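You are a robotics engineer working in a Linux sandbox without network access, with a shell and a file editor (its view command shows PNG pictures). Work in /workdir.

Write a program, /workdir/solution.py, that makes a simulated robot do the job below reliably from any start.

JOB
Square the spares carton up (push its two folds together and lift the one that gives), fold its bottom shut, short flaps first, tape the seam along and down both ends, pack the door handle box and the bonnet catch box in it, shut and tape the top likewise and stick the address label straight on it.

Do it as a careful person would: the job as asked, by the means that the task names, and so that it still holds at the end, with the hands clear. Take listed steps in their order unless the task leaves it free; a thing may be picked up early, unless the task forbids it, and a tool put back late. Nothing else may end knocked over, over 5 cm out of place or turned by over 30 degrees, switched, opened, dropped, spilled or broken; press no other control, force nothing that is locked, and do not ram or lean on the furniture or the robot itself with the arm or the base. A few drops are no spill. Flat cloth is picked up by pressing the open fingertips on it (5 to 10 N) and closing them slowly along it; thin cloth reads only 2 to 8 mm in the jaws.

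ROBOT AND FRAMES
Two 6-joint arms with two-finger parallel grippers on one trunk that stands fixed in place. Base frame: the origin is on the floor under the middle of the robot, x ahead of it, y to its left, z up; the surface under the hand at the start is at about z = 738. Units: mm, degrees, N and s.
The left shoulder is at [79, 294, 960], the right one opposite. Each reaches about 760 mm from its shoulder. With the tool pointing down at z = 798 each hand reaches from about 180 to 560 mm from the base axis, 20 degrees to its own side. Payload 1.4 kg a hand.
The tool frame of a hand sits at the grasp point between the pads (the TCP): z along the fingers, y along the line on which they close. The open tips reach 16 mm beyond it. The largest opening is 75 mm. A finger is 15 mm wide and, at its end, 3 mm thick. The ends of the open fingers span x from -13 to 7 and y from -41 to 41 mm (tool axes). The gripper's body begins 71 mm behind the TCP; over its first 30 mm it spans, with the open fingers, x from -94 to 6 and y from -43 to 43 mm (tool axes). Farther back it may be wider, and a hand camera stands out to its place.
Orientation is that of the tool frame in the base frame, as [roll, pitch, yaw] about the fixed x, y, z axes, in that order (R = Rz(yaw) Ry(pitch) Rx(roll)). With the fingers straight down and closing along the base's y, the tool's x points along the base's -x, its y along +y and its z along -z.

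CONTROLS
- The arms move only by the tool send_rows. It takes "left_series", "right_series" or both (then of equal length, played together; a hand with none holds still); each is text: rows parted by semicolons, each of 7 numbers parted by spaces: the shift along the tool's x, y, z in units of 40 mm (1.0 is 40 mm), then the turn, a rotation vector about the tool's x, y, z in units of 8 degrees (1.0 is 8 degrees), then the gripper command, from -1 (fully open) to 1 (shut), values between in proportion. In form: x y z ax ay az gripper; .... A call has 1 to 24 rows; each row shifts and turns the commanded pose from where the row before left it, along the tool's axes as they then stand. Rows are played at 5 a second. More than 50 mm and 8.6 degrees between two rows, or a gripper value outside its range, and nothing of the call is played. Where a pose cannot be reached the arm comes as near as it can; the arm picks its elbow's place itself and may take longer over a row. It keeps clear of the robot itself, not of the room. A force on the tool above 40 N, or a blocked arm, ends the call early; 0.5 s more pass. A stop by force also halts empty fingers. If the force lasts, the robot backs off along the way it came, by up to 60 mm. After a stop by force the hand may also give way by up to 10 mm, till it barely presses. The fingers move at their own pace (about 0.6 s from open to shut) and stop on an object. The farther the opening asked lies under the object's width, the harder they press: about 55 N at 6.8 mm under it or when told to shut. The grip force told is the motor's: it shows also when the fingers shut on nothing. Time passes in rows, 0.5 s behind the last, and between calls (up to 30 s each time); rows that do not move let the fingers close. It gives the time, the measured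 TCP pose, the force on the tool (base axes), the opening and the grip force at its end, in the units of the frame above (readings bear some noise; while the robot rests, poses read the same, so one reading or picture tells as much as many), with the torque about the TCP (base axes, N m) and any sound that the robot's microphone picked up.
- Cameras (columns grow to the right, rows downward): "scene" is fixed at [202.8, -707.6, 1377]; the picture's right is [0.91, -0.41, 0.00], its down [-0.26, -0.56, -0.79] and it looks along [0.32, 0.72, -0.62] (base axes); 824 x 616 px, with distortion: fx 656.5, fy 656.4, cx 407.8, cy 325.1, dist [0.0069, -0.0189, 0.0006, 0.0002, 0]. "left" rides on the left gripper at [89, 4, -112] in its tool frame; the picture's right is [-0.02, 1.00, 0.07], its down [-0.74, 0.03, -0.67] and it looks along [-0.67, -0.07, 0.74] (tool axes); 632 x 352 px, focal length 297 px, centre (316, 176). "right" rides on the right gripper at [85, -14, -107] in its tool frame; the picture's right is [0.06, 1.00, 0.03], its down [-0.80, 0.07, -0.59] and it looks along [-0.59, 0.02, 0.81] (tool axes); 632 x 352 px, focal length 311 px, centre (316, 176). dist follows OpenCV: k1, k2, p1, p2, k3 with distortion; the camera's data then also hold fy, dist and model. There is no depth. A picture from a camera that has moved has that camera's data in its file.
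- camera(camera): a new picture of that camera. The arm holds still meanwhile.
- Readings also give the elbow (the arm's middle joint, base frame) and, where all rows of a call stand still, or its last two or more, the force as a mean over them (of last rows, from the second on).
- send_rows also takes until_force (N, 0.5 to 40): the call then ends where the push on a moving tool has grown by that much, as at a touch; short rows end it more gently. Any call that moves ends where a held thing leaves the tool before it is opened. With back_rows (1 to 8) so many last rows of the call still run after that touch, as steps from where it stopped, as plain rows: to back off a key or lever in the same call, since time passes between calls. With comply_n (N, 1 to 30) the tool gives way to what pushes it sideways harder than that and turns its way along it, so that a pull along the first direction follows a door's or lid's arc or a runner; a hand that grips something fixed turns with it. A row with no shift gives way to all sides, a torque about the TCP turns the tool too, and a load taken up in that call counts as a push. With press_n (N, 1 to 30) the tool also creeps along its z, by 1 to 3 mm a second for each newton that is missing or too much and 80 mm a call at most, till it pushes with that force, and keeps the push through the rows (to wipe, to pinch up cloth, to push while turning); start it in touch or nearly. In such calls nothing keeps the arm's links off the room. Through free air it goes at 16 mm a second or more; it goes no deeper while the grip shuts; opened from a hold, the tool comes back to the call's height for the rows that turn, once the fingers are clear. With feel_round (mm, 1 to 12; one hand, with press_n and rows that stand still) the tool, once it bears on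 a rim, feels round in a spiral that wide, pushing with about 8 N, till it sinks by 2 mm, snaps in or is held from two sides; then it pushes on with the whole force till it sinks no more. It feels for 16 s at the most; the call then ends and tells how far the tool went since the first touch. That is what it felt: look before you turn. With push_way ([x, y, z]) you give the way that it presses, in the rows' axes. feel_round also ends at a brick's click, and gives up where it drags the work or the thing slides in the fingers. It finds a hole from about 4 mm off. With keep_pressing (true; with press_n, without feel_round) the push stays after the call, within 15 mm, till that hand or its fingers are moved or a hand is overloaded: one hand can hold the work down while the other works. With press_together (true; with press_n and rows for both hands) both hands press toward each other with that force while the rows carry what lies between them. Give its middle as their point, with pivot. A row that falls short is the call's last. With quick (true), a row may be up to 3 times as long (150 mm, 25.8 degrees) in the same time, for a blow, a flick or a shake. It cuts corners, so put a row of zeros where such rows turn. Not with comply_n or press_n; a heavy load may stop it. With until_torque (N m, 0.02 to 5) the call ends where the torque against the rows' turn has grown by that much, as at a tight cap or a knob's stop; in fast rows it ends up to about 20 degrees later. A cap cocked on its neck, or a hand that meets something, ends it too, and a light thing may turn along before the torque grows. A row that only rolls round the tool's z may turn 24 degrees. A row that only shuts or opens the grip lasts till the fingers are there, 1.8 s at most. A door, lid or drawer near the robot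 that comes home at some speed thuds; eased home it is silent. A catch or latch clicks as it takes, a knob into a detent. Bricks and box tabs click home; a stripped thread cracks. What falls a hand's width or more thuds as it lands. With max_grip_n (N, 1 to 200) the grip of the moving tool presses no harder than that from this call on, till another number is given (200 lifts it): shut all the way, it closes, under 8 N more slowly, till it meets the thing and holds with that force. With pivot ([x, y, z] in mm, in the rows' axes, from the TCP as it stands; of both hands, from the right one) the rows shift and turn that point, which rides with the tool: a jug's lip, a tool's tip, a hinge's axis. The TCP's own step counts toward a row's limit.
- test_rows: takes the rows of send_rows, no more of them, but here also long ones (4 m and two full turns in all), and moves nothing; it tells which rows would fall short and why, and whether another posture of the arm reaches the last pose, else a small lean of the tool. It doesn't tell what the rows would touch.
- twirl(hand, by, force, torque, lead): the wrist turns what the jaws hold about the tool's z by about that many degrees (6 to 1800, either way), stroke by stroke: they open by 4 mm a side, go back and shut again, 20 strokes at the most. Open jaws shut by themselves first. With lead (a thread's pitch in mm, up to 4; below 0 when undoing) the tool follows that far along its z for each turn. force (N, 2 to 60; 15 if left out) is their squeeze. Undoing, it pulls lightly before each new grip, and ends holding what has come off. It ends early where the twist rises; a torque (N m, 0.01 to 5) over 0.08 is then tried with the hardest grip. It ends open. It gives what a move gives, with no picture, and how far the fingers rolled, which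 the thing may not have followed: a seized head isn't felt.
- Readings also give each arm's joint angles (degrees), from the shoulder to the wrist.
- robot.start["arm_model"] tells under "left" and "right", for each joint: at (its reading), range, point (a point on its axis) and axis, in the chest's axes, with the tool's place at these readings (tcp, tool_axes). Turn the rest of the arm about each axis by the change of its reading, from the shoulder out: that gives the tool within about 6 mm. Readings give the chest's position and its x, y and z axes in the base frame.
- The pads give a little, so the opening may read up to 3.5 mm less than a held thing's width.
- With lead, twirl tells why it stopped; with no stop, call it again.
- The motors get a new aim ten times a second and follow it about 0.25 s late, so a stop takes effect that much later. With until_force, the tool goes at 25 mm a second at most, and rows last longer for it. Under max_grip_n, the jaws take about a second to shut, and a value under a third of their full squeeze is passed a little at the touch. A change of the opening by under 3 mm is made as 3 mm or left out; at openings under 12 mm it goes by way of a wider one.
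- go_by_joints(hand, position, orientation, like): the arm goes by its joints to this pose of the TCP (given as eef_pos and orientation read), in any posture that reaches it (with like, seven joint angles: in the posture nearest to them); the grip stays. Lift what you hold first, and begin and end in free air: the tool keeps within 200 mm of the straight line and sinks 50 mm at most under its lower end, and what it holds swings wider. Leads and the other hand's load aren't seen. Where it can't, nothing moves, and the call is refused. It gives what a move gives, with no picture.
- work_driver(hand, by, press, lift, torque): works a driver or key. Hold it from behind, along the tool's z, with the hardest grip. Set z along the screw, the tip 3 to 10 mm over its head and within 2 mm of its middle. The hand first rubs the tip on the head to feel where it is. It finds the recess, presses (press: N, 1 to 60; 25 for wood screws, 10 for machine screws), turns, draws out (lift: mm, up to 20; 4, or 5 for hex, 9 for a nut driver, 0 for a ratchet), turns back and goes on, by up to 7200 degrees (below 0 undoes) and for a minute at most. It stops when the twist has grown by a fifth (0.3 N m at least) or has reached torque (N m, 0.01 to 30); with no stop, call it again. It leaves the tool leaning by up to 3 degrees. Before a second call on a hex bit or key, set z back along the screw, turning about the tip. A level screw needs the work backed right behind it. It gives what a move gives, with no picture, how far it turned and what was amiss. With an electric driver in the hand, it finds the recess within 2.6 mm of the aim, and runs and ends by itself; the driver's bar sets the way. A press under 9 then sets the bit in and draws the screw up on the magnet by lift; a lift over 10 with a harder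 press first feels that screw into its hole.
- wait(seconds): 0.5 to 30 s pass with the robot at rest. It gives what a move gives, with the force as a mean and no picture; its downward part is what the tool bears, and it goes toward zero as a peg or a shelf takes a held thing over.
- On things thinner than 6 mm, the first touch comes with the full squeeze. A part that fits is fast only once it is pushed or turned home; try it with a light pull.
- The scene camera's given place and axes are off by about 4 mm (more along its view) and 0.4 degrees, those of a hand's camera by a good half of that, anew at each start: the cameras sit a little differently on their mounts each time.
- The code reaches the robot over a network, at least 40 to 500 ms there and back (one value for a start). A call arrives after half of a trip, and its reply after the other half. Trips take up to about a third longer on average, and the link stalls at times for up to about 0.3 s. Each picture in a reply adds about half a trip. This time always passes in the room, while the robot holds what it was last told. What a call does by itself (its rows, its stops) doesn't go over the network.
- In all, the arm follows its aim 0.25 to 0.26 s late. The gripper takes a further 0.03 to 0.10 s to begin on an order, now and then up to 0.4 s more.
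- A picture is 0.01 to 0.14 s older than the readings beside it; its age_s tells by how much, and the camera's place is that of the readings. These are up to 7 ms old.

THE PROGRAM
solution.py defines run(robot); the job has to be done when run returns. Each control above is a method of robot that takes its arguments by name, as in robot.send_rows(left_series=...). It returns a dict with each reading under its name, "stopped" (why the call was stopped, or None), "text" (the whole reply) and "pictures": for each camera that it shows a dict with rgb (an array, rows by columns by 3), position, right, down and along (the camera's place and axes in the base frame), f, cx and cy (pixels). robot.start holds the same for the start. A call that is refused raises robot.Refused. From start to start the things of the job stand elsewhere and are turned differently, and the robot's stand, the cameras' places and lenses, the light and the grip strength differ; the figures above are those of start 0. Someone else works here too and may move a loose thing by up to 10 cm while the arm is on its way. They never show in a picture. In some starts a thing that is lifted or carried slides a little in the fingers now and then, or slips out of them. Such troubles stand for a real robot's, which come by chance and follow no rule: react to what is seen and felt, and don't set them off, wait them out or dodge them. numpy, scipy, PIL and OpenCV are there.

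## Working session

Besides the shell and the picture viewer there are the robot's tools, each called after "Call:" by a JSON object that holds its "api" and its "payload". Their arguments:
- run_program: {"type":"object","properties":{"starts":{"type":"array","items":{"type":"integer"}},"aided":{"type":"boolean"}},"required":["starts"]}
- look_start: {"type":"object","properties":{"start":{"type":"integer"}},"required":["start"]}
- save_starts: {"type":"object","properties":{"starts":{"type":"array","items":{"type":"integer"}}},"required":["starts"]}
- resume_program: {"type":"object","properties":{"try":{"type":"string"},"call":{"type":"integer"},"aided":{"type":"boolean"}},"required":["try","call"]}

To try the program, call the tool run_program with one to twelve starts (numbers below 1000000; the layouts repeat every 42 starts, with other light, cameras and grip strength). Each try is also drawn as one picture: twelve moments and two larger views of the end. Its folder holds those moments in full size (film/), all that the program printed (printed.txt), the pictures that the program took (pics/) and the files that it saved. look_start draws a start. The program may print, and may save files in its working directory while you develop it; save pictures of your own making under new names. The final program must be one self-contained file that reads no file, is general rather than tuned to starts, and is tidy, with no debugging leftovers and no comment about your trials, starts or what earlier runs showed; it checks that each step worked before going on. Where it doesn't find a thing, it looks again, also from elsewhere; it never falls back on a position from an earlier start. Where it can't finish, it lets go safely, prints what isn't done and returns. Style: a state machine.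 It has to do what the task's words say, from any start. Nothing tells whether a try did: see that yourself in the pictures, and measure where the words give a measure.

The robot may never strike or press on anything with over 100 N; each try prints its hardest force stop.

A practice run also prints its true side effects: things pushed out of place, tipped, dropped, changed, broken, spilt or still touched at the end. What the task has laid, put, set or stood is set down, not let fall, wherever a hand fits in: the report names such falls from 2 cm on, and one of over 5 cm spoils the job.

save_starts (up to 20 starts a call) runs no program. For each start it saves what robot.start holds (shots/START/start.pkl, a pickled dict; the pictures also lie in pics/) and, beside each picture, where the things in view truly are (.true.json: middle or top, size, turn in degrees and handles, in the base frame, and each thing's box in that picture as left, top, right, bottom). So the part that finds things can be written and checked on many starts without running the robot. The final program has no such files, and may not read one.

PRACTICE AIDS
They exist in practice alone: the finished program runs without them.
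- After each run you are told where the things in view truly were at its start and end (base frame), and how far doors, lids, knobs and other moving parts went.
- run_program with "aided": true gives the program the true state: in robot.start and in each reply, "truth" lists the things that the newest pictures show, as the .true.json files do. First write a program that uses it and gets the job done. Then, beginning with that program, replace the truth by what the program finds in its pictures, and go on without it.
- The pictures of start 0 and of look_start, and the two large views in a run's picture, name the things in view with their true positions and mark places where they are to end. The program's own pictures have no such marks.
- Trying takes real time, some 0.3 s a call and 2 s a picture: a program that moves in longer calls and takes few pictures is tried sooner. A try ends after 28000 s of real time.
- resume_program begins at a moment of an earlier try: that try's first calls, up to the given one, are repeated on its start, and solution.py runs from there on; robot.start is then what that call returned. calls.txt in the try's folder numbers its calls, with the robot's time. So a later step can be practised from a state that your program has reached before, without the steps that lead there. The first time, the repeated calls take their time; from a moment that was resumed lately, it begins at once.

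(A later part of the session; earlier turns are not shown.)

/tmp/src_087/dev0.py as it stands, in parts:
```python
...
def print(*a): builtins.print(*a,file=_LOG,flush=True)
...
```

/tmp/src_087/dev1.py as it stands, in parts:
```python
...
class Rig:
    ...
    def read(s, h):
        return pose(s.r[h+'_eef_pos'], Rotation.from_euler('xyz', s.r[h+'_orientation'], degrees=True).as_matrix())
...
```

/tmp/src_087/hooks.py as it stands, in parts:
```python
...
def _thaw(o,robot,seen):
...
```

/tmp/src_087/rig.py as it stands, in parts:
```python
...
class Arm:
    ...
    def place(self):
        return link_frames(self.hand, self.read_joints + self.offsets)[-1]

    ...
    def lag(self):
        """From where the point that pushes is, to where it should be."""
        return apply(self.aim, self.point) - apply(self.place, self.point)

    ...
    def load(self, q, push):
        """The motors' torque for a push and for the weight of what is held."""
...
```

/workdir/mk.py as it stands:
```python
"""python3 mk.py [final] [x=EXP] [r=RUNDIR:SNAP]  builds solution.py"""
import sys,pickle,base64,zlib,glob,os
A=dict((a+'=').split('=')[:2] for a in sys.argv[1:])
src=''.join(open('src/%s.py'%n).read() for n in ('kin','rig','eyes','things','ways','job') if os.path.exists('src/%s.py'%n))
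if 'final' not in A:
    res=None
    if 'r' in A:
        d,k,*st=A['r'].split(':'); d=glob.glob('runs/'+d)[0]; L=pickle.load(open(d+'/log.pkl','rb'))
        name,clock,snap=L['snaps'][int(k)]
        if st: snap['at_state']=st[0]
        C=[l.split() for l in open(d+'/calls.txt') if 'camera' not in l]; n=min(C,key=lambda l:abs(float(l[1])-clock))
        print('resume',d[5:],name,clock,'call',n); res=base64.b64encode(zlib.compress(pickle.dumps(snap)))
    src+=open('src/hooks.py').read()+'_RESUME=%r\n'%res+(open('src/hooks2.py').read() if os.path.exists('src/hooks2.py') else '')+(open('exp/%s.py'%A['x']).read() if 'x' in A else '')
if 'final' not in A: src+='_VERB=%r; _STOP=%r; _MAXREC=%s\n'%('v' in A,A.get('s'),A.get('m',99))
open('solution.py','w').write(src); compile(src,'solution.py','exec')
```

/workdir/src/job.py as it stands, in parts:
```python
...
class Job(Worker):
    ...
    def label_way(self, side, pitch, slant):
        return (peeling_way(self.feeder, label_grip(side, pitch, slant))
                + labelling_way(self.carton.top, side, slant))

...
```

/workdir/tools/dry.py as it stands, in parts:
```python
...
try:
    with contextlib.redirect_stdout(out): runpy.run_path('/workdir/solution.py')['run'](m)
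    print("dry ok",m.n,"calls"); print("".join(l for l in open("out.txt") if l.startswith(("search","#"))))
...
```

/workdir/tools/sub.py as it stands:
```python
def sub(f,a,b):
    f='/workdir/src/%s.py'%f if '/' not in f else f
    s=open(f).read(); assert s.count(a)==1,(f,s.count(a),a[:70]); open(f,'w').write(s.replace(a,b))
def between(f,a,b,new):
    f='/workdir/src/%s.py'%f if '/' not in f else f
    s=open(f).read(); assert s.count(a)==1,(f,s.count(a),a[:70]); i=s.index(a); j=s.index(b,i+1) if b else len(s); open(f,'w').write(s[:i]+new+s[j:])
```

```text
truly, at the start (base frame, mm): spares carton middle [453.0, -25.0, 739.0], turned -117.0 degrees; door handle box middle [454.0, 204.0, 756.0], turned 168.0 degrees; spares carton inside top [413.0, -5.0, 816.0], turned -117.0 degrees; bonnet catch box middle [611.0, -99.0, 757.0], turned -92.0 degrees; address label middle [631.0, 85.0, 813.0], turned -97.0 degrees; spares carton left bottom flap middle [391.0, 40.0, 746.0], turned to 0.0 degrees (shut 90.0, open 0.0); spares carton front bottom flap middle [374.0, 15.0, 739.0], turned to 0.0 degrees (shut 90.0, open 0.0); blue tape gun middle [421.0, -415.0, 767.0], turned -11.0 degrees; spares carton left wall middle [466.0, 2.0, 746.0], turned to 2.0 degrees (shut 90.0, open 0.0); spares carton back bottom flap middle [306.0, -119.0, 749.0], turned to 0.0 degrees (shut 90.0, open 0.0); spares carton right bottom flap middle [296.0, -148.0, 742.0], turned to -0.0 degrees (shut 90.0, open 0.0); spares carton left top flap middle [542.0, -36.0, 746.0], turned to 0.0 degrees (shut 90.0, open 0.0); spares carton right wall middle [372.0, -186.0, 742.0], turned to 2.0 degrees (shut 90.0, open 0.0); spares carton back wall middle [386.0, -159.0, 749.0], turned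 to 178.0 degrees (shut 90.0, open 0.0); spares carton right top flap middle [448.0, -224.0, 742.0], turned to -0.0 degrees (shut 90.0, open 0.0); spares carton front top flap middle [532.0, -65.0, 739.0], turned to 0.0 degrees (shut 90.0, open 0.0)
truly, at the end (base frame, mm): spares carton middle [462.0, -48.0, 790.0], turned -45.0 degrees; address label middle [431.0, -80.0, 843.0], turned -138.0 degrees; spares carton back top flap middle [386.0, -135.0, 841.0], turned to 90.2 degrees (shut 90.0, open 0.0); spares carton back wall middle [359.0, -162.0, 790.0], turned to 92.6 degrees (shut 90.0, open 0.0); spares carton right top flap middle [458.0, -155.0, 837.0], turned to 89.9 degrees (shut 90.0, open 0.0); spares carton left top flap middle [363.0, -55.0, 837.0], turned to 89.9 degrees (shut 90.0, open 0.0); spares carton left wall middle [335.0, -30.0, 790.0], turned to 87.4 degrees (shut 90.0, open 0.0); blue tape gun middle [421.0, -414.0, 767.0], turned -10.0 degrees; spares carton front top flap middle [435.0, -75.0, 841.0], turned to 90.2 degrees (shut 90.0, open 0.0); spares carton right wall middle [486.0, -180.0, 790.0], turned to 87.4 degrees (shut 90.0, open 0.0)
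truly, parts that move: spares carton left bottom flap turns from 90 (shut) to 0 (open) degrees: 0 at the start, -14.9 to 149.2 on the way, 89.7 at the end; spares carton front bottom flap turns from 90 (shut) to 0 (open) degrees: 0 at the start, -14.5 to 90.3 on the way, 90 at the end; spares carton left wall turns from 90 (shut) to 0 (open) degrees: 2 at the start, 2 to 135 on the way, 87.4 at the end; spares carton back bottom flap turns from 90 (shut) to 0 (open) degrees: 0 at the start, -15 to 90.3 on the way, 90 at the end; spares carton right bottom flap turns from 90 (shut) to 0 (open) degrees: -0 at the start, -0.6 to 144.4 on the way, 89.7 at the end; spares carton left top flap turns from 90 (shut) to 0 (open) degrees: 0 at the start, -14.9 to 133.6 on the way, 89.9 at the end; spares carton right wall turns from 90 (shut) to 0 (open) degrees: 2 at the start, 2 to 135 on the way, 87.4 at the end; spares carton back wall turns from 90 (shut) to 0 (open) degrees: 178 at the start, 45 to 178 on the way, 92.6 at the end

start 269: the program ran to its end; ended at 1812 s after 944 calls; force stops 0; side effects: none; picture: runs/090_start269/film.png
truly, at the start (base frame, mm): spares carton middle [470.0, -43.0, 745.0], turned -116.0 degrees; door handle box middle [338.0, 203.0, 760.0], turned 61.0 degrees; spares carton inside top [430.0, -23.0, 822.0], turned -116.0 degrees; bonnet catch box middle [497.0, 345.0, 761.0], turned 86.0 degrees; address label middle [573.0, 209.0, 818.0], turned -85.0 degrees; spares carton back bottom flap middle [325.0, -138.0, 754.0], turned to 0.0 degrees (shut 90.0, open 0.0); spares carton right bottom flap middle [315.0, -167.0, 748.0], turned to -0.0 degrees (shut 90.0, open 0.0); spares carton back wall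 middle [404.0, -177.0, 754.0], turned to 178.0 degrees (shut 90.0, open 0.0); spares carton front bottom flap middle [390.0, -4.0, 745.0], turned to 0.0 degrees (shut 90.0, open 0.0); spares carton right wall middle [391.0, -205.0, 748.0], turned to 2.0 degrees (shut 90.0, open 0.0); spares carton left bottom flap middle [407.0, 22.0, 752.0], turned to 0.0 degrees (shut 90.0, open 0.0); spares carton left wall middle [483.0, -16.0, 752.0], turned to 2.0 degrees (shut 90.0, open 0.0); spares carton back top flap middle [484.0, -216.0, 754.0], turned to 0.0 degrees (shut 90.0, open 0.0); spares carton right top flap middle [468.0, -242.0, 748.0], turned to -0.0 degrees (shut 90.0, open 0.0); spares carton front top flap middle [550.0, -82.0, 745.0], turned to 0.0 degrees (shut 90.0, open 0.0); spares carton left top flap middle [560.0, -53.0, 752.0], turned to 0.0 degrees (shut 90.0, open 0.0)
truly, at the end (base frame, mm): spares carton middle [472.0, -46.0, 796.0], turned -45.0 degrees; address label middle [444.0, -80.0, 849.0], turned -135.0 degrees; spares carton back top flap middle [395.0, -131.0, 846.0], turned to 90.2 degrees (shut 90.0, open 0.0); spares carton back wall middle [368.0, -158.0, 796.0], turned to 92.4 degrees (shut 90.0, open 0.0); spares carton right top flap middle [467.0, -152.0, 843.0], turned to 89.9 degrees (shut 90.0, open 0.0); spares carton left top flap middle [373.0, -52.0, 843.0], turned to 89.9 degrees (shut 90.0, open 0.0); spares carton left wall middle [345.0, -26.0, 796.0], turned to 87.6 degrees (shut 90.0, open 0.0); spares carton front top flap middle [445.0, -73.0, 846.0], turned to 89.9 degrees (shut 90.0, open 0.0); spares carton right wall middle [495.0, -178.0, 796.0], turned to 87.6 degrees (shut 90.0, open 0.0)
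truly, parts that move: spares carton back bottom flap turns from 90 (shut) to 0 (open) degrees: 0 at the start, -18.2 to 90.3 on the way, 90 at the end; spares carton right bottom flap turns from 90 (shut) to 0 (open) degrees: -0 at the start, -0.4 to 144.8 on the way, 89.7 at the end; spares carton back wall turns from 90 (shut) to 0 (open) degrees: 178 at the start, 45 to 178 on the way, 92.4 at the end; spares carton front bottom flap turns from 90 (shut) to 0 (open) degrees: 0 at the start, -13.5 to 90.3 on the way, 90 at the end; spares carton right wall turns from 90 (shut) to 0 (open) degrees: 2 at the start, 2 to 135 on the way, 87.6 at the end; spares carton left bottom flap turns from 90 (shut) to 0 (open) degrees: 0 at the start, -15.4 to 148.6 on the way, 89.7 at the end; spares carton left wall turns from 90 (shut) to 0 (open) degrees: 2 at the start, 2 to 135 on the way, 87.6 at the end; spares carton back top flap turns from 90 (shut) to 0 (open) degrees: 0 at the start, -8.9 to 90.3 on the way, 90.2 at the end

start 270: the program ran to its end; ended at 2194 s after 963 calls; force stops 0; side effects: none; picture: runs/090_start270/film.png
truly, at the start (base frame, mm): door handle box middle [514.0, 55.0, 751.0], turned 153.0 degrees; spares carton inside top [483.0, -196.0, 812.0], turned -79.0 degrees; bonnet catch box middle [508.0, 160.0, 752.0], turned 130.0 degrees; address label middle [661.0, -8.0, 809.0], turned -60.0 degrees; spares carton left bottom flap middle [437.0, -175.0, 742.0], turned to 0.0 degrees (shut 90.0, open 0.0); spares carton front bottom flap middle [439.0, -205.0, 735.0], turned to 0.0 degrees (shut 90.0, open 0.0); spares carton back bottom flap middle [469.0, -352.0, 744.0], turned to 0.0 degrees (shut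 90.0, open 0.0); spares carton left wall middle [521.0, -158.0, 742.0], turned to 2.0 degrees (shut 90.0, open 0.0); spares carton right bottom flap middle [478.0, -381.0, 738.0], turned to -0.0 degrees (shut 90.0, open 0.0); spares carton back wall middle [556.0, -335.0, 744.0], turned to 178.0 degrees (shut 90.0, open 0.0); spares carton right wall middle [562.0, -364.0, 738.0], turned to 2.0 degrees (shut 90.0, open 0.0); spares carton left top flap middle [604.0, -142.0, 742.0], turned to 0.0 degrees (shut 90.0, open 0.0); spares carton front top flap middle [614.0, -170.0, 735.0], turned to 0.0 degrees (shut 90.0, open 0.0); spares carton back top flap middle [643.0, -317.0, 744.0], turned to 0.0 degrees (shut 90.0, open 0.0); spares carton right top flap middle [645.0, -348.0, 738.0], turned to -0.0 degrees (shut 90.0, open 0.0)
truly, at the end (base frame, mm): spares carton middle [468.0, -162.0, 786.0], turned -40.0 degrees; address label middle [442.0, -198.0, 838.0], turned -132.0 degrees; spares carton back top flap middle [399.0, -254.0, 836.0], turned to 90.2 degrees (shut 90.0, open 0.0); spares carton left top flap middle [369.0, -177.0, 833.0], turned to 90.0 degrees (shut 90.0, open 0.0); spares carton back wall middle [374.0, -284.0, 786.0], turned to 92.5 degrees (shut 90.0, open 0.0); spares carton front top flap middle [443.0, -191.0, 836.0], turned to 90.3 degrees (shut 90.0, open 0.0); spares carton left wall middle [339.0, -154.0, 786.0], turned to 87.5 degrees (shut 90.0, open 0.0); spares carton right top flap middle [473.0, -268.0, 833.0], turned to 90.0 degrees (shut 90.0, open 0.0); spares carton right wall middle [503.0, -291.0, 786.0], turned to 87.5 degrees (shut 90.0, open 0.0)
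truly, parts that move: spares carton left bottom flap turns from 90 (shut) to 0 (open) degrees: 0 at the start, -14.8 to 149 on the way, 89.7 at the end; spares carton front bottom flap turns from 90 (shut) to 0 (open) degrees: 0 at the start, -16.4 to 90.3 on the way, 90 at the end; spares carton back bottom flap turns from 90 (shut) to 0 (open) degrees: 0 at the start, -17.5 to 90.3 on the way, 90 at the end; spares carton left wall turns from 90 (shut) to 0 (open) degrees: 2 at the start, 2 to 135 on the way, 87.5 at the end; spares carton right bottom flap turns from 90 (shut) to 0 (open) degrees: -0 at the start, -0.3 to 144.7 on the way, 89.7 at the end; spares carton back wall turns from 90 (shut) to 0 (open) degrees: 178 at the start, 45 to 178 on the way, 92.5 at the end; spares carton right wall turns from 90 (shut) to 0 (open) degrees: 2 at the start, 2 to 135 on the way, 87.5 at the end; spares carton left top flap turns from 90 (shut) to 0 (open) degrees: 0 at the start, -15.1 to 136.5 on the way, 90 at the end
```

```bash
cd /workdir && cp -r src /tmp/src_090; N=30 python3 s.py | grep -v "NOT FOUND lie\|peak MB\|see carton\|felt\| see tape g" | cut -c1-140
```

```text
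== 090_start252 48:clear t2356 snaps 1414 2157
  [9:take_gun t638] take_gun: stopped in row 6 (right hand): the held thing left the tool; the commanded pose is now the measured one
  [14:tape t805] ! 825.3 heard: thud
  [14:tape t805] tape: stopped in row 24 (right hand): the held thing left the tool; the commanded pose is now the measured one
  [19:fetch_gun t1034] fetch_gun: the tape gun is no longer where it was
  [22:fetch_gun t1153] fetch_gun: stopped in row 7 (right hand): the held thing left the tool; the commanded pose is now the measured one
== 090_start254 32:clear t1974 snaps 879 1751
  tape #90 [13. 14. 16. 16. 12.] top min 63 nan 0 [19. 19. 18. 19. 25.]
  tape #141 [11. 14. 19. 19. 16.] top min 53 nan 0 [18. 18. 17. 20. 21.]
  label #146 at [-1. 34.] yaw 2.1 like 0.92
  The carton is packed, taped and labelled.
== 090_start256 31:clear t1996 snaps 926 1790
  tape #101 [19. 19. 21. 21. 24.] top min 46 nan 0 [25. 21. 18. 17. 17.]
  tape #154 [17. 19. 20. 21. 21.] top min 27 nan 0 [21. 22. 20. 18. 19.]
  label #162 at [ 1. 32.] yaw -3.4 like 0.90
  The carton is packed, taped and labelled.
== 090_start258 33:clear t1870 snaps 840 1634
  tape #92 [17. 15. 17. 19. 20.] top min 39 nan 0 [26. 21. 19. 18. 18.]
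  tape #144 [11. 14. 21. 26. 29.] top min 42 nan 0 [18. 19. 18. 17. 16.]
  label #152 at [-2. 35.] yaw -1.5 like 0.91
  The carton is packed, taped and labelled.
== 090_start260 30:clear t1977 snaps 853 1758
  tape #84 [15. 13. 13. 14. 15.] top min 30 nan 0 [31. 27. 22. 21. 20.]
  tape #137 [16. 16. 15. 18. 17.] top min 37 nan 0 [26. 24. 22. 21. 22.]
  label #142 at [-1. 37.] yaw -3.2 like 0.89
  The carton is packed, taped and labelled.
== 090_start261 29:clear t1765 snaps 840 1560
  tape #89 [13. 14. 17. 19. 17.] top min 62 nan 0 [20. 24. 20. 19. 19.]
  tape #133 [10. 11. 15. 16. 19.] top min 32 nan 0 [23. 23. 20. 20. 18.]
  label #138 at [-0. 30.] yaw -0.5 like 0.93
  The carton is packed, taped and labelled.
== 090_start263 33:clear t1827 snaps 780 1659
  tape #88 [18. 17. 15. 15. 22.] top min 29 nan 0 [26. 24. 20. 20. 21.]
  [20:pack t1101] pack: stopped in row 8 (left hand): the held thing left the tool; the commanded pose is now the measured one
  tape #150 [11. 12. 13. 15. 18.] top min 31 nan 0 [23. 26. 26. 25. 25.]
  label #155 at [ 0. 35.] yaw 0.9 like 0.90
  The carton is packed, taped and labelled.
== 090_start265 35:clear t1800 snaps 747 1594
  tape #84 [21. 19. 17. 13. 11.] top min 32 nan 0 [36. 36. 39. 42. 42.]
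  [18:check_pack t1014] see door h #102 (447 -67 -74) err [ 4 -13 -8] -0.4 0.20
  [25:take_gun t1390] take_gun: the tape gun is no longer where it was
  tape #141 [17. 19. 20. 21. 20.] top min 13 nan 0 [39. 40. 31. 27. 25.]
  label #146 at [-3. 32.] yaw 0.1 like 0.95
  The carton is packed, taped and labelled.
== 090_start267 34:clear t2188 snaps 987 1919
  tape #98 [24. 23. 16. 16. 14.] top min 56 nan 0 [25. 23. 22. 21. 19.]
  tape #153 [14. 14. 13. 16. 15.] top min 33 nan 0 [22. 22. 21. 20. 18.]
  label #161 at [ 2. 35.] yaw -5.3 like 0.89
  The carton is packed, taped and labelled.
== 090_start268 31:clear t1880 snaps 819 1678
  tape #90 [24. 29. 24. 29. 29.] top min 29 nan 0 [37. 34. 31. 28. 26.]
  tape #143 [22. 18. 23. 21. 24.] top min 14 nan 0 [30. 32. 28. 27. 27.]
  label #148 at [-2. 32.] yaw -3.2 like 0.89
  The carton is packed, taped and labelled.
== 090_start269 31:clear t1802 snaps 785 1617
  tape #89 [22. 22. 21. 25. 23.] top min 48 nan 0 [26. 19. 15. 16. 18.]
  tape #141 [21. 19. 23. 21. 23.] top min 19 nan 0 [21. 12. 13. 12. 13.]
  label #146 at [ 1. 33.] yaw 0.4 like 0.92
  The carton is packed, taped and labelled.
== 090_start270 32:clear t2181 snaps 989 1900
  tape #93 [15. 17. 19. 20. 24.] top min 31 nan 0 [35. 33. 29. 28. 26.]
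  tape #144 [14. 16. 25. 28. 34.] top min 40 nan 0 [22. 27. 23. 23. 23.]
  label #152 at [-0. 32.] yaw -2.3 like 0.92
  The carton is packed, taped and labelled.
```

```bash
cd /workdir; grep -v " see " runs/090_start252/out.txt | tail -8 | cut -c1-120; grep -l "leant" runs/090*/out.txt; sed -n '/    def label_way/,/    def clear(self/p' src/job.py; sed -n '/^def peeling_way/,$p' src/ways.py; sed -n '/^class Label/,/^class /p' src/things.py
```

```text
44 peel t2220 cpu326
45 label t2253 cpu327
46 check_label t2295 cpu328
  label #214 at [-3. 32.] yaw -1.7 like 0.88
47 clear t2320 cpu336
48 clear t2356 cpu337
The carton is packed, taped and labelled.
peak MB 375
    def label_way(self, side, pitch, slant):
        return (peeling_way(self.feeder, label_grip(side, pitch, slant))
                + labelling_way(self.carton.top, side, slant))

    def label_room(self):
        return self.room(self.feeder) + Thing.blocks(self.feeder)

    def make_way(self):
        """Slides the carton to where it lets the left hand come at the label nearly level."""
        def merit(frame):
            with self.carton_at(frame):
                return self.best_room("left", self.label_way, (EITHER, (14, 22), PEELING[2]),
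                                      self.label_room())

        self.locate(self.feeder, ["left"])
        frames = self.free_stands((380, 410, 440), range(-230, -100, 40), (-75, -58, -41))
        self.slide(first_good([self.carton.frame, *frames], merit, 7))
        return "peel"

    def peel(self):
        """Peels the label off the feeder."""
        rig, arm = self.rig, self.arms["left"]
        self.rest("right")
        self.locate(self.feeder, ["left"])
        rig.jaws(left=0)
        empty = arm.width
        self.label_hold = rig.choose("left", self.label_way, PEELING, self.label_room(), ample=7,
                                     cost=lambda side, pitch, slant: pitch + abs(slant) / 3)
        way = self.label_way(*self.label_hold)
        self.begin({"left": way}, left=32)
        rig.go(8, left=way[1])
        rig.settle("left")
        rig.follow(4, left=way[2:4])
        rig.jaws(left=0)
        rig.follow(6, left=way[4:8])
        if arm.width < empty + 0.1:
            raise Trouble("the label is not in the jaws")
        arm.held, self.feeder.loaded = [(0, 0, 16, 5), (0, 0, 60, 45), (0, 0, 100, 45)], False
        return "label"

    def label(self):
        """Lays the label along the seam and presses it on."""
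        carton, rig, arm = self.carton, self.rig, self.arms["left"]
        way = self.label_way(*self.label_hold)
        self.travel("left", way[8])
        arm.held = arm.held[:1]
        rig.settle("left")
        rig.follow(5, left=way[9:11])
        for along in (40, 0, -45):
            dab = {"right": self.plan("right", partial(pressing_way, carton.top, (along, 35), 8),
                                      PRESSING, [carton], other=arm.balls(), ample=20)}
            self.begin(dab)
            self.along(dab, 1, None)
            if along > 0:
                rig.jaws(left=10)
                arm.take(None)
                rig.go(5, left=way[11])
                self.rest("left")
            rig.follow(12, right=dab["right"][::-1])
        return "check_label"

    def check_label(self):
        """Looks whether the label lies straight on its flap."""
        label = Label()
        self.rest("right")
        views = self.locate(self.carton)
        label.put(self.carton.top @ pose(36 * Y))
        aim = label.frame
        label.fit(views)
        if label.likeness(views) < 0.4 or apart(aim, label.frame)[0] > 35:
            raise Trouble("the label is not on the carton")
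        if apart(aim, label.frame)[1] < 10:
            self.done.add("stick the label on straight")
        return "clear"

    def clear(self):
def peeling_way(feeder, grip):
    """The tips pass over and under the label's free end; shut, they draw it back and up."""
    at = feeder.frame @ pose(feeder.label_end) @ grip
    back, raised = -unit(at[:3, 2] * (1, 1, 0)), -TIP[2] * at[2, 2] * Z
    return ([shifted(at, out * back + part * raised) for out, part in ((36, 2), (28, 1), (2, 1), (0, .5))]
            + [shifted(at, up * Z - out * feeder.frame[:3, 1])
               for out, up in ((10, 8), (30, 18), (50, 40), (70, 90))])


PEELING = (EITHER, (14, 18, 22, 28, 34), range(-30, 31, 10))


def labelling_way(top, side, slant):
    """The hanging label is lowered on to the far long flap, and the hand is drawn off its end."""
    at = top @ level(-56, 36, 0, -90) @ label_grip(side, 22, 1.06 * slant)
    return [shifted(at, up * Z) for up in (100, 62, 13)] + [shifted(at, 16 * Z - 40 * top[:3, 0])]


def moves_of(work, carton):
    """The hand, the way and its options for each move of a piece of work on the standing carton."""
    back, front = carton.hinge("back"), carton.hinge("front")
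    moves = {"short": [(hand, partial(folding_way, carton, hand), FOLDING) for hand in HANDS],
             "long": [("left", partial(tucking_way, back), TUCKING), ("right", partial(pinning_way, back), PINNING)]
             + [(hand, partial(creasing_way, hinge, 0, hinge is front), CREASING)
                for hand, hinge in zip(HANDS, (back, front))],
             "tape": [("left", partial(shutting_way, carton.top), SHUTTING),
                      ("right", partial(taping_way, carton.top, TAPING_GRIP, TAPE_APPROACH + TAPE_ALONG + TAPE_DOWN + TAPE_CUT), ())],
             "turn": [(hand, partial(turning_way, carton, 21, hand), CLAMPING) for hand in HANDS]}
    return moves[work] + [(hand, partial(sliding_way, carton, carton.frame, hand), CLAMPING) for hand in HANDS]
class Label(Thing):
    """The address label where it lies on the carton."""

    name = "label"

    def parts(self):
        return [(slab((-65, -42, 0), (65, 42, 0)), "card"), (slab((-57, -38, 0), (57, 38, 0)), "no card")]


class Leaflet(Thing):
```

View /workdir/runs/090_start267/film.png

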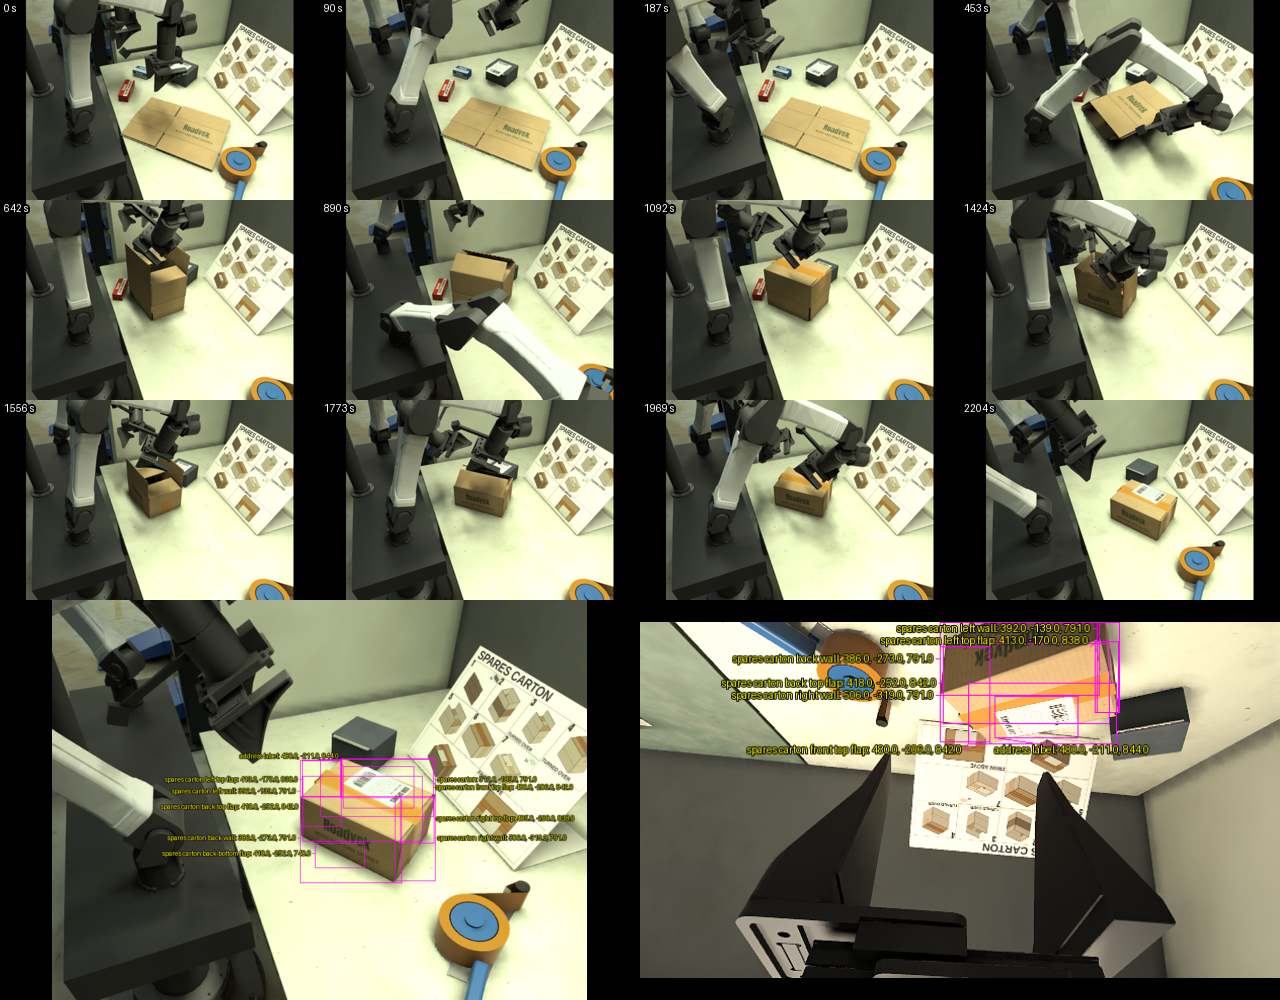

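```bash
cd /workdir && sed -n '/^def label_grip/,/^def peeling/p' src/ways.py; cat > tools/labels.py <<'EOF'
exec(open('/workdir/tools/snap.py').read())
R=[]
for d in sorted(sum([glob.glob('/workdir/runs/'+p+'*') for p in sys.argv[1:]],[])):
    try: L=pickle.load(open(d+'/log.pkl','rb'))
    except Exception: continue
    S=L['snaps']; ks=[k for k,s in enumerate(S[:-1]) if s[0]=='label' and S[k+1][0]=='check_label']
    if not ks: continue
    k=ks[-1]; J=_thaw(S[k][2],None,{}); last={}; before={}; lay=None; grab=None
    for n,kw,r in L['calls']:
        if 'clock' not in r: continue
        for t in r.get('truth') or []:
            last[t['name']]=t
            if r['clock']<S[k-1][1]+12: before[t['name']]=t
        if S[k][1]<r['clock']<S[k+1][1] and r['left_width']<3: lay=r
    key=[q for q in last['address label'] if 'turn' in q or 'yaw' in q][0]
    err=(last['address label'][key]+90-last['spares carton'][key]+90)%180-90
    moved=last['spares carton'][key]-before['spares carton'][key]
    way=J.label_way(*J.label_hold); A=J.arms['left']; A.read(lay); lag=Rotation.from_matrix(A.place[:3,:3]@way[10][:3,:3].T).as_rotvec(degrees=True)
    R.append((*J.label_hold,err,moved,lag[2],int(d[-3:])))
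for r in sorted(R,key=lambda r:(r[0],r[2])): print('%d %d %d: %.1f mv %.1f lag %.1f #%d'%r,end=' | ')
EOF
python3 tools/labels.py 080 085 087 090
```

```text
def label_grip(side, pitch, slant):
    """A hand that holds the label by its free end, in a frame there with y along the label."""
    return pose((0, 2, 0), rot(Z, slant) @ rot(X, -pitch) @ axes(Y, side * X))


def peeling_way(feeder, grip):
-1 14 -30: -1.0 mv 0.0 lag 0.4 #127 | -1 14 -30: -3.0 mv 0.0 lag -0.3 #211 | -1 14 -30: -3.0 mv 0.0 lag -0.0 #215 | -1 14 -20: -1.0 mv 0.0 lag 0.1 #224 | -1 18 -20: -2.0 mv 0.0 lag 0.1 #260 | -1 14 -10: -1.0 mv 0.0 lag -0.1 #142 | -1 18 -10: -2.0 mv 0.0 lag 0.1 #252 | -1 14 -10: -3.0 mv 0.0 lag -0.1 #268 | -1 14 10: 1.0 mv 0.0 lag -0.4 #192 | -1 14 10: 0.0 mv 0.0 lag -0.2 #269 | -1 18 20: 1.0 mv 0.0 lag -0.3 #137 | -1 18 20: 0.0 mv 0.0 lag -0.1 #139 | -1 18 20: -1.0 mv 0.0 lag -0.1 #147 | -1 18 20: 0.0 mv 0.0 lag -0.0 #164 | -1 18 20: 0.0 mv 0.0 lag -0.6 #206 | -1 14 20: 1.0 mv 0.0 lag -0.4 #239 | -1 18 20: 2.0 mv 0.0 lag -0.2 #254 | -1 18 20: 0.0 mv 0.0 lag -0.1 #265 | 1 22 -30: -4.0 mv 0.0 lag -0.1 #158 | 1 18 -30: -4.0 mv 0.0 lag -0.1 #174 | 1 18 -30: -3.0 mv 0.0 lag 0.2 #183 | 1 22 -30: -5.0 mv 0.0 lag -0.5 #204 | 1 18 -30: -4.0 mv 0.0 lag -0.5 #233 | 1 22 -30: 2.0 mv 0.0 lag -0.2 #246 | 1 14 -30: -3.0 mv 0.0 lag -0.2 #256 | 1 18 -30: -3.0 mv 0.0 lag -0.3 #258 | 1 18 -30: -5.0 mv -1.0 lag -0.3 #267 | 1 22 -30: -2.0 mv 0.0 lag -0.2 #270 | 1 34 -10: -2.0 mv 0.0 lag -0.1 #166 | 1 22 -10: -1.0 mv 0.0 lag 0.1 #168 | 1 28 -10: -3.0 mv 0.0 lag -0.0 #194 | 1 34 -10: -3.0 mv 0.0 lag -0.1 #213 | 1 14 0: 0.0 mv 0.0 lag 0.1 #138 | 1 14 0: 1.0 mv 0.0 lag -0.0 #190 | 1 14 0: 0.0 mv 0.0 lag 0.2 #222 | 1 14 0: -1.0 mv 0.0 lag -0.0 #261 | 1 34 0: 0.0 mv 0.0 lag 0.2 #263 | 1 14 10: 3.0 mv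 0.0 lag 0.4 #160 | 1 14 20: 1.0 mv 0.0 lag 0.1 #243 | 1 18 30: 2.0 mv 0.0 lag -0.1 #189 | 1 18 30: 2.0 mv 0.0 lag -0.4 #231 | 
```

```bash
cd /workdir && python3 - <<'EOF'
exec(open('/workdir/tools/sub.py').read())
sub('ways','1.06 * slant','0.98 * slant + 0.8')
EOF
python3 mk.py final && wc -l solution.py && cat > tools/lint.py <<'EOF'
import ast,re,collections
s=open('/workdir/solution.py').read(); t=ast.parse(s)
words=collections.Counter(re.findall(r'[A-Za-z_]\w*',re.sub(r'""".*?"""|#[^\n]*','',s,flags=re.S)))
names=set()
for n in ast.walk(t):
    if isinstance(n,(ast.FunctionDef,ast.ClassDef)): names.add(n.name)
    if isinstance(n,ast.Name) and isinstance(n.ctx,ast.Store): names.add(n.id)
    if isinstance(n,ast.Attribute) and isinstance(n.ctx,ast.Store): names.add(n.attr)
    if isinstance(n,(ast.Import,ast.ImportFrom)): names|={a.asname or a.name for a in n.names}
print('once:',[n for n in names if words[n]<2])
for f in ast.walk(t):
    if isinstance(f,ast.FunctionDef):
        st={n.id for n in ast.walk(f) if isinstance(n,ast.Name) and isinstance(n.ctx,ast.Store)}|{a.arg for a in f.args.args}
        ld={n.id for n in ast.walk(f) if isinstance(n,ast.Name) and isinstance(n.ctx,ast.Load)}
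        if st-ld-{'_','self','cls'}: print('unused in',f.name,st-ld-{'_','self','cls'})
for i,l in enumerate(s.split('\n'),1):
    if len(l)>120: print(i,len(l),l.strip()[:150])
print('lines>110:',sum(len(l)>110 for l in s.split('\n')),'prints:',[l.strip() for l in s.split('\n') if 'print(' in l],re.findall(r'open\(|truth|pickle|trial|debug',s))
EOF
python3 tools/lint.py
```

```text
2878 solution.py
once: []
unused in dragging_cost {'hand'}
unused in clamping_cost {'hand'}
1784 134 ("right", partial(taping_way, carton.top, TAPING_GRIP, TAPE_APPROACH + TAPE_ALONG + TAPE_DOWN + TAPE_CUT), ())],
2089 125 carry = partial(self.carry, box, HANDS, grips, goals[np.argsort(effort(box.frame, goals) - 1000 * handy)], views)
2250 123 "arrange": "pack", "sweep": "check_pack", "peel": "make_way", "label": "check_label", "check_label": "make_way"}
2709 123 self.pick(hand, box, first_good(grips, lambda grip: self.grip_room(hand, box, box.frame, grip[None])[0], 7), views)
lines>110: 26 prints: ['print(f"{state}: {trouble}")', 'print("Not done: " + "; ".join(undone) if undone else "The carton is packed, taped and labelled.")'] []
```

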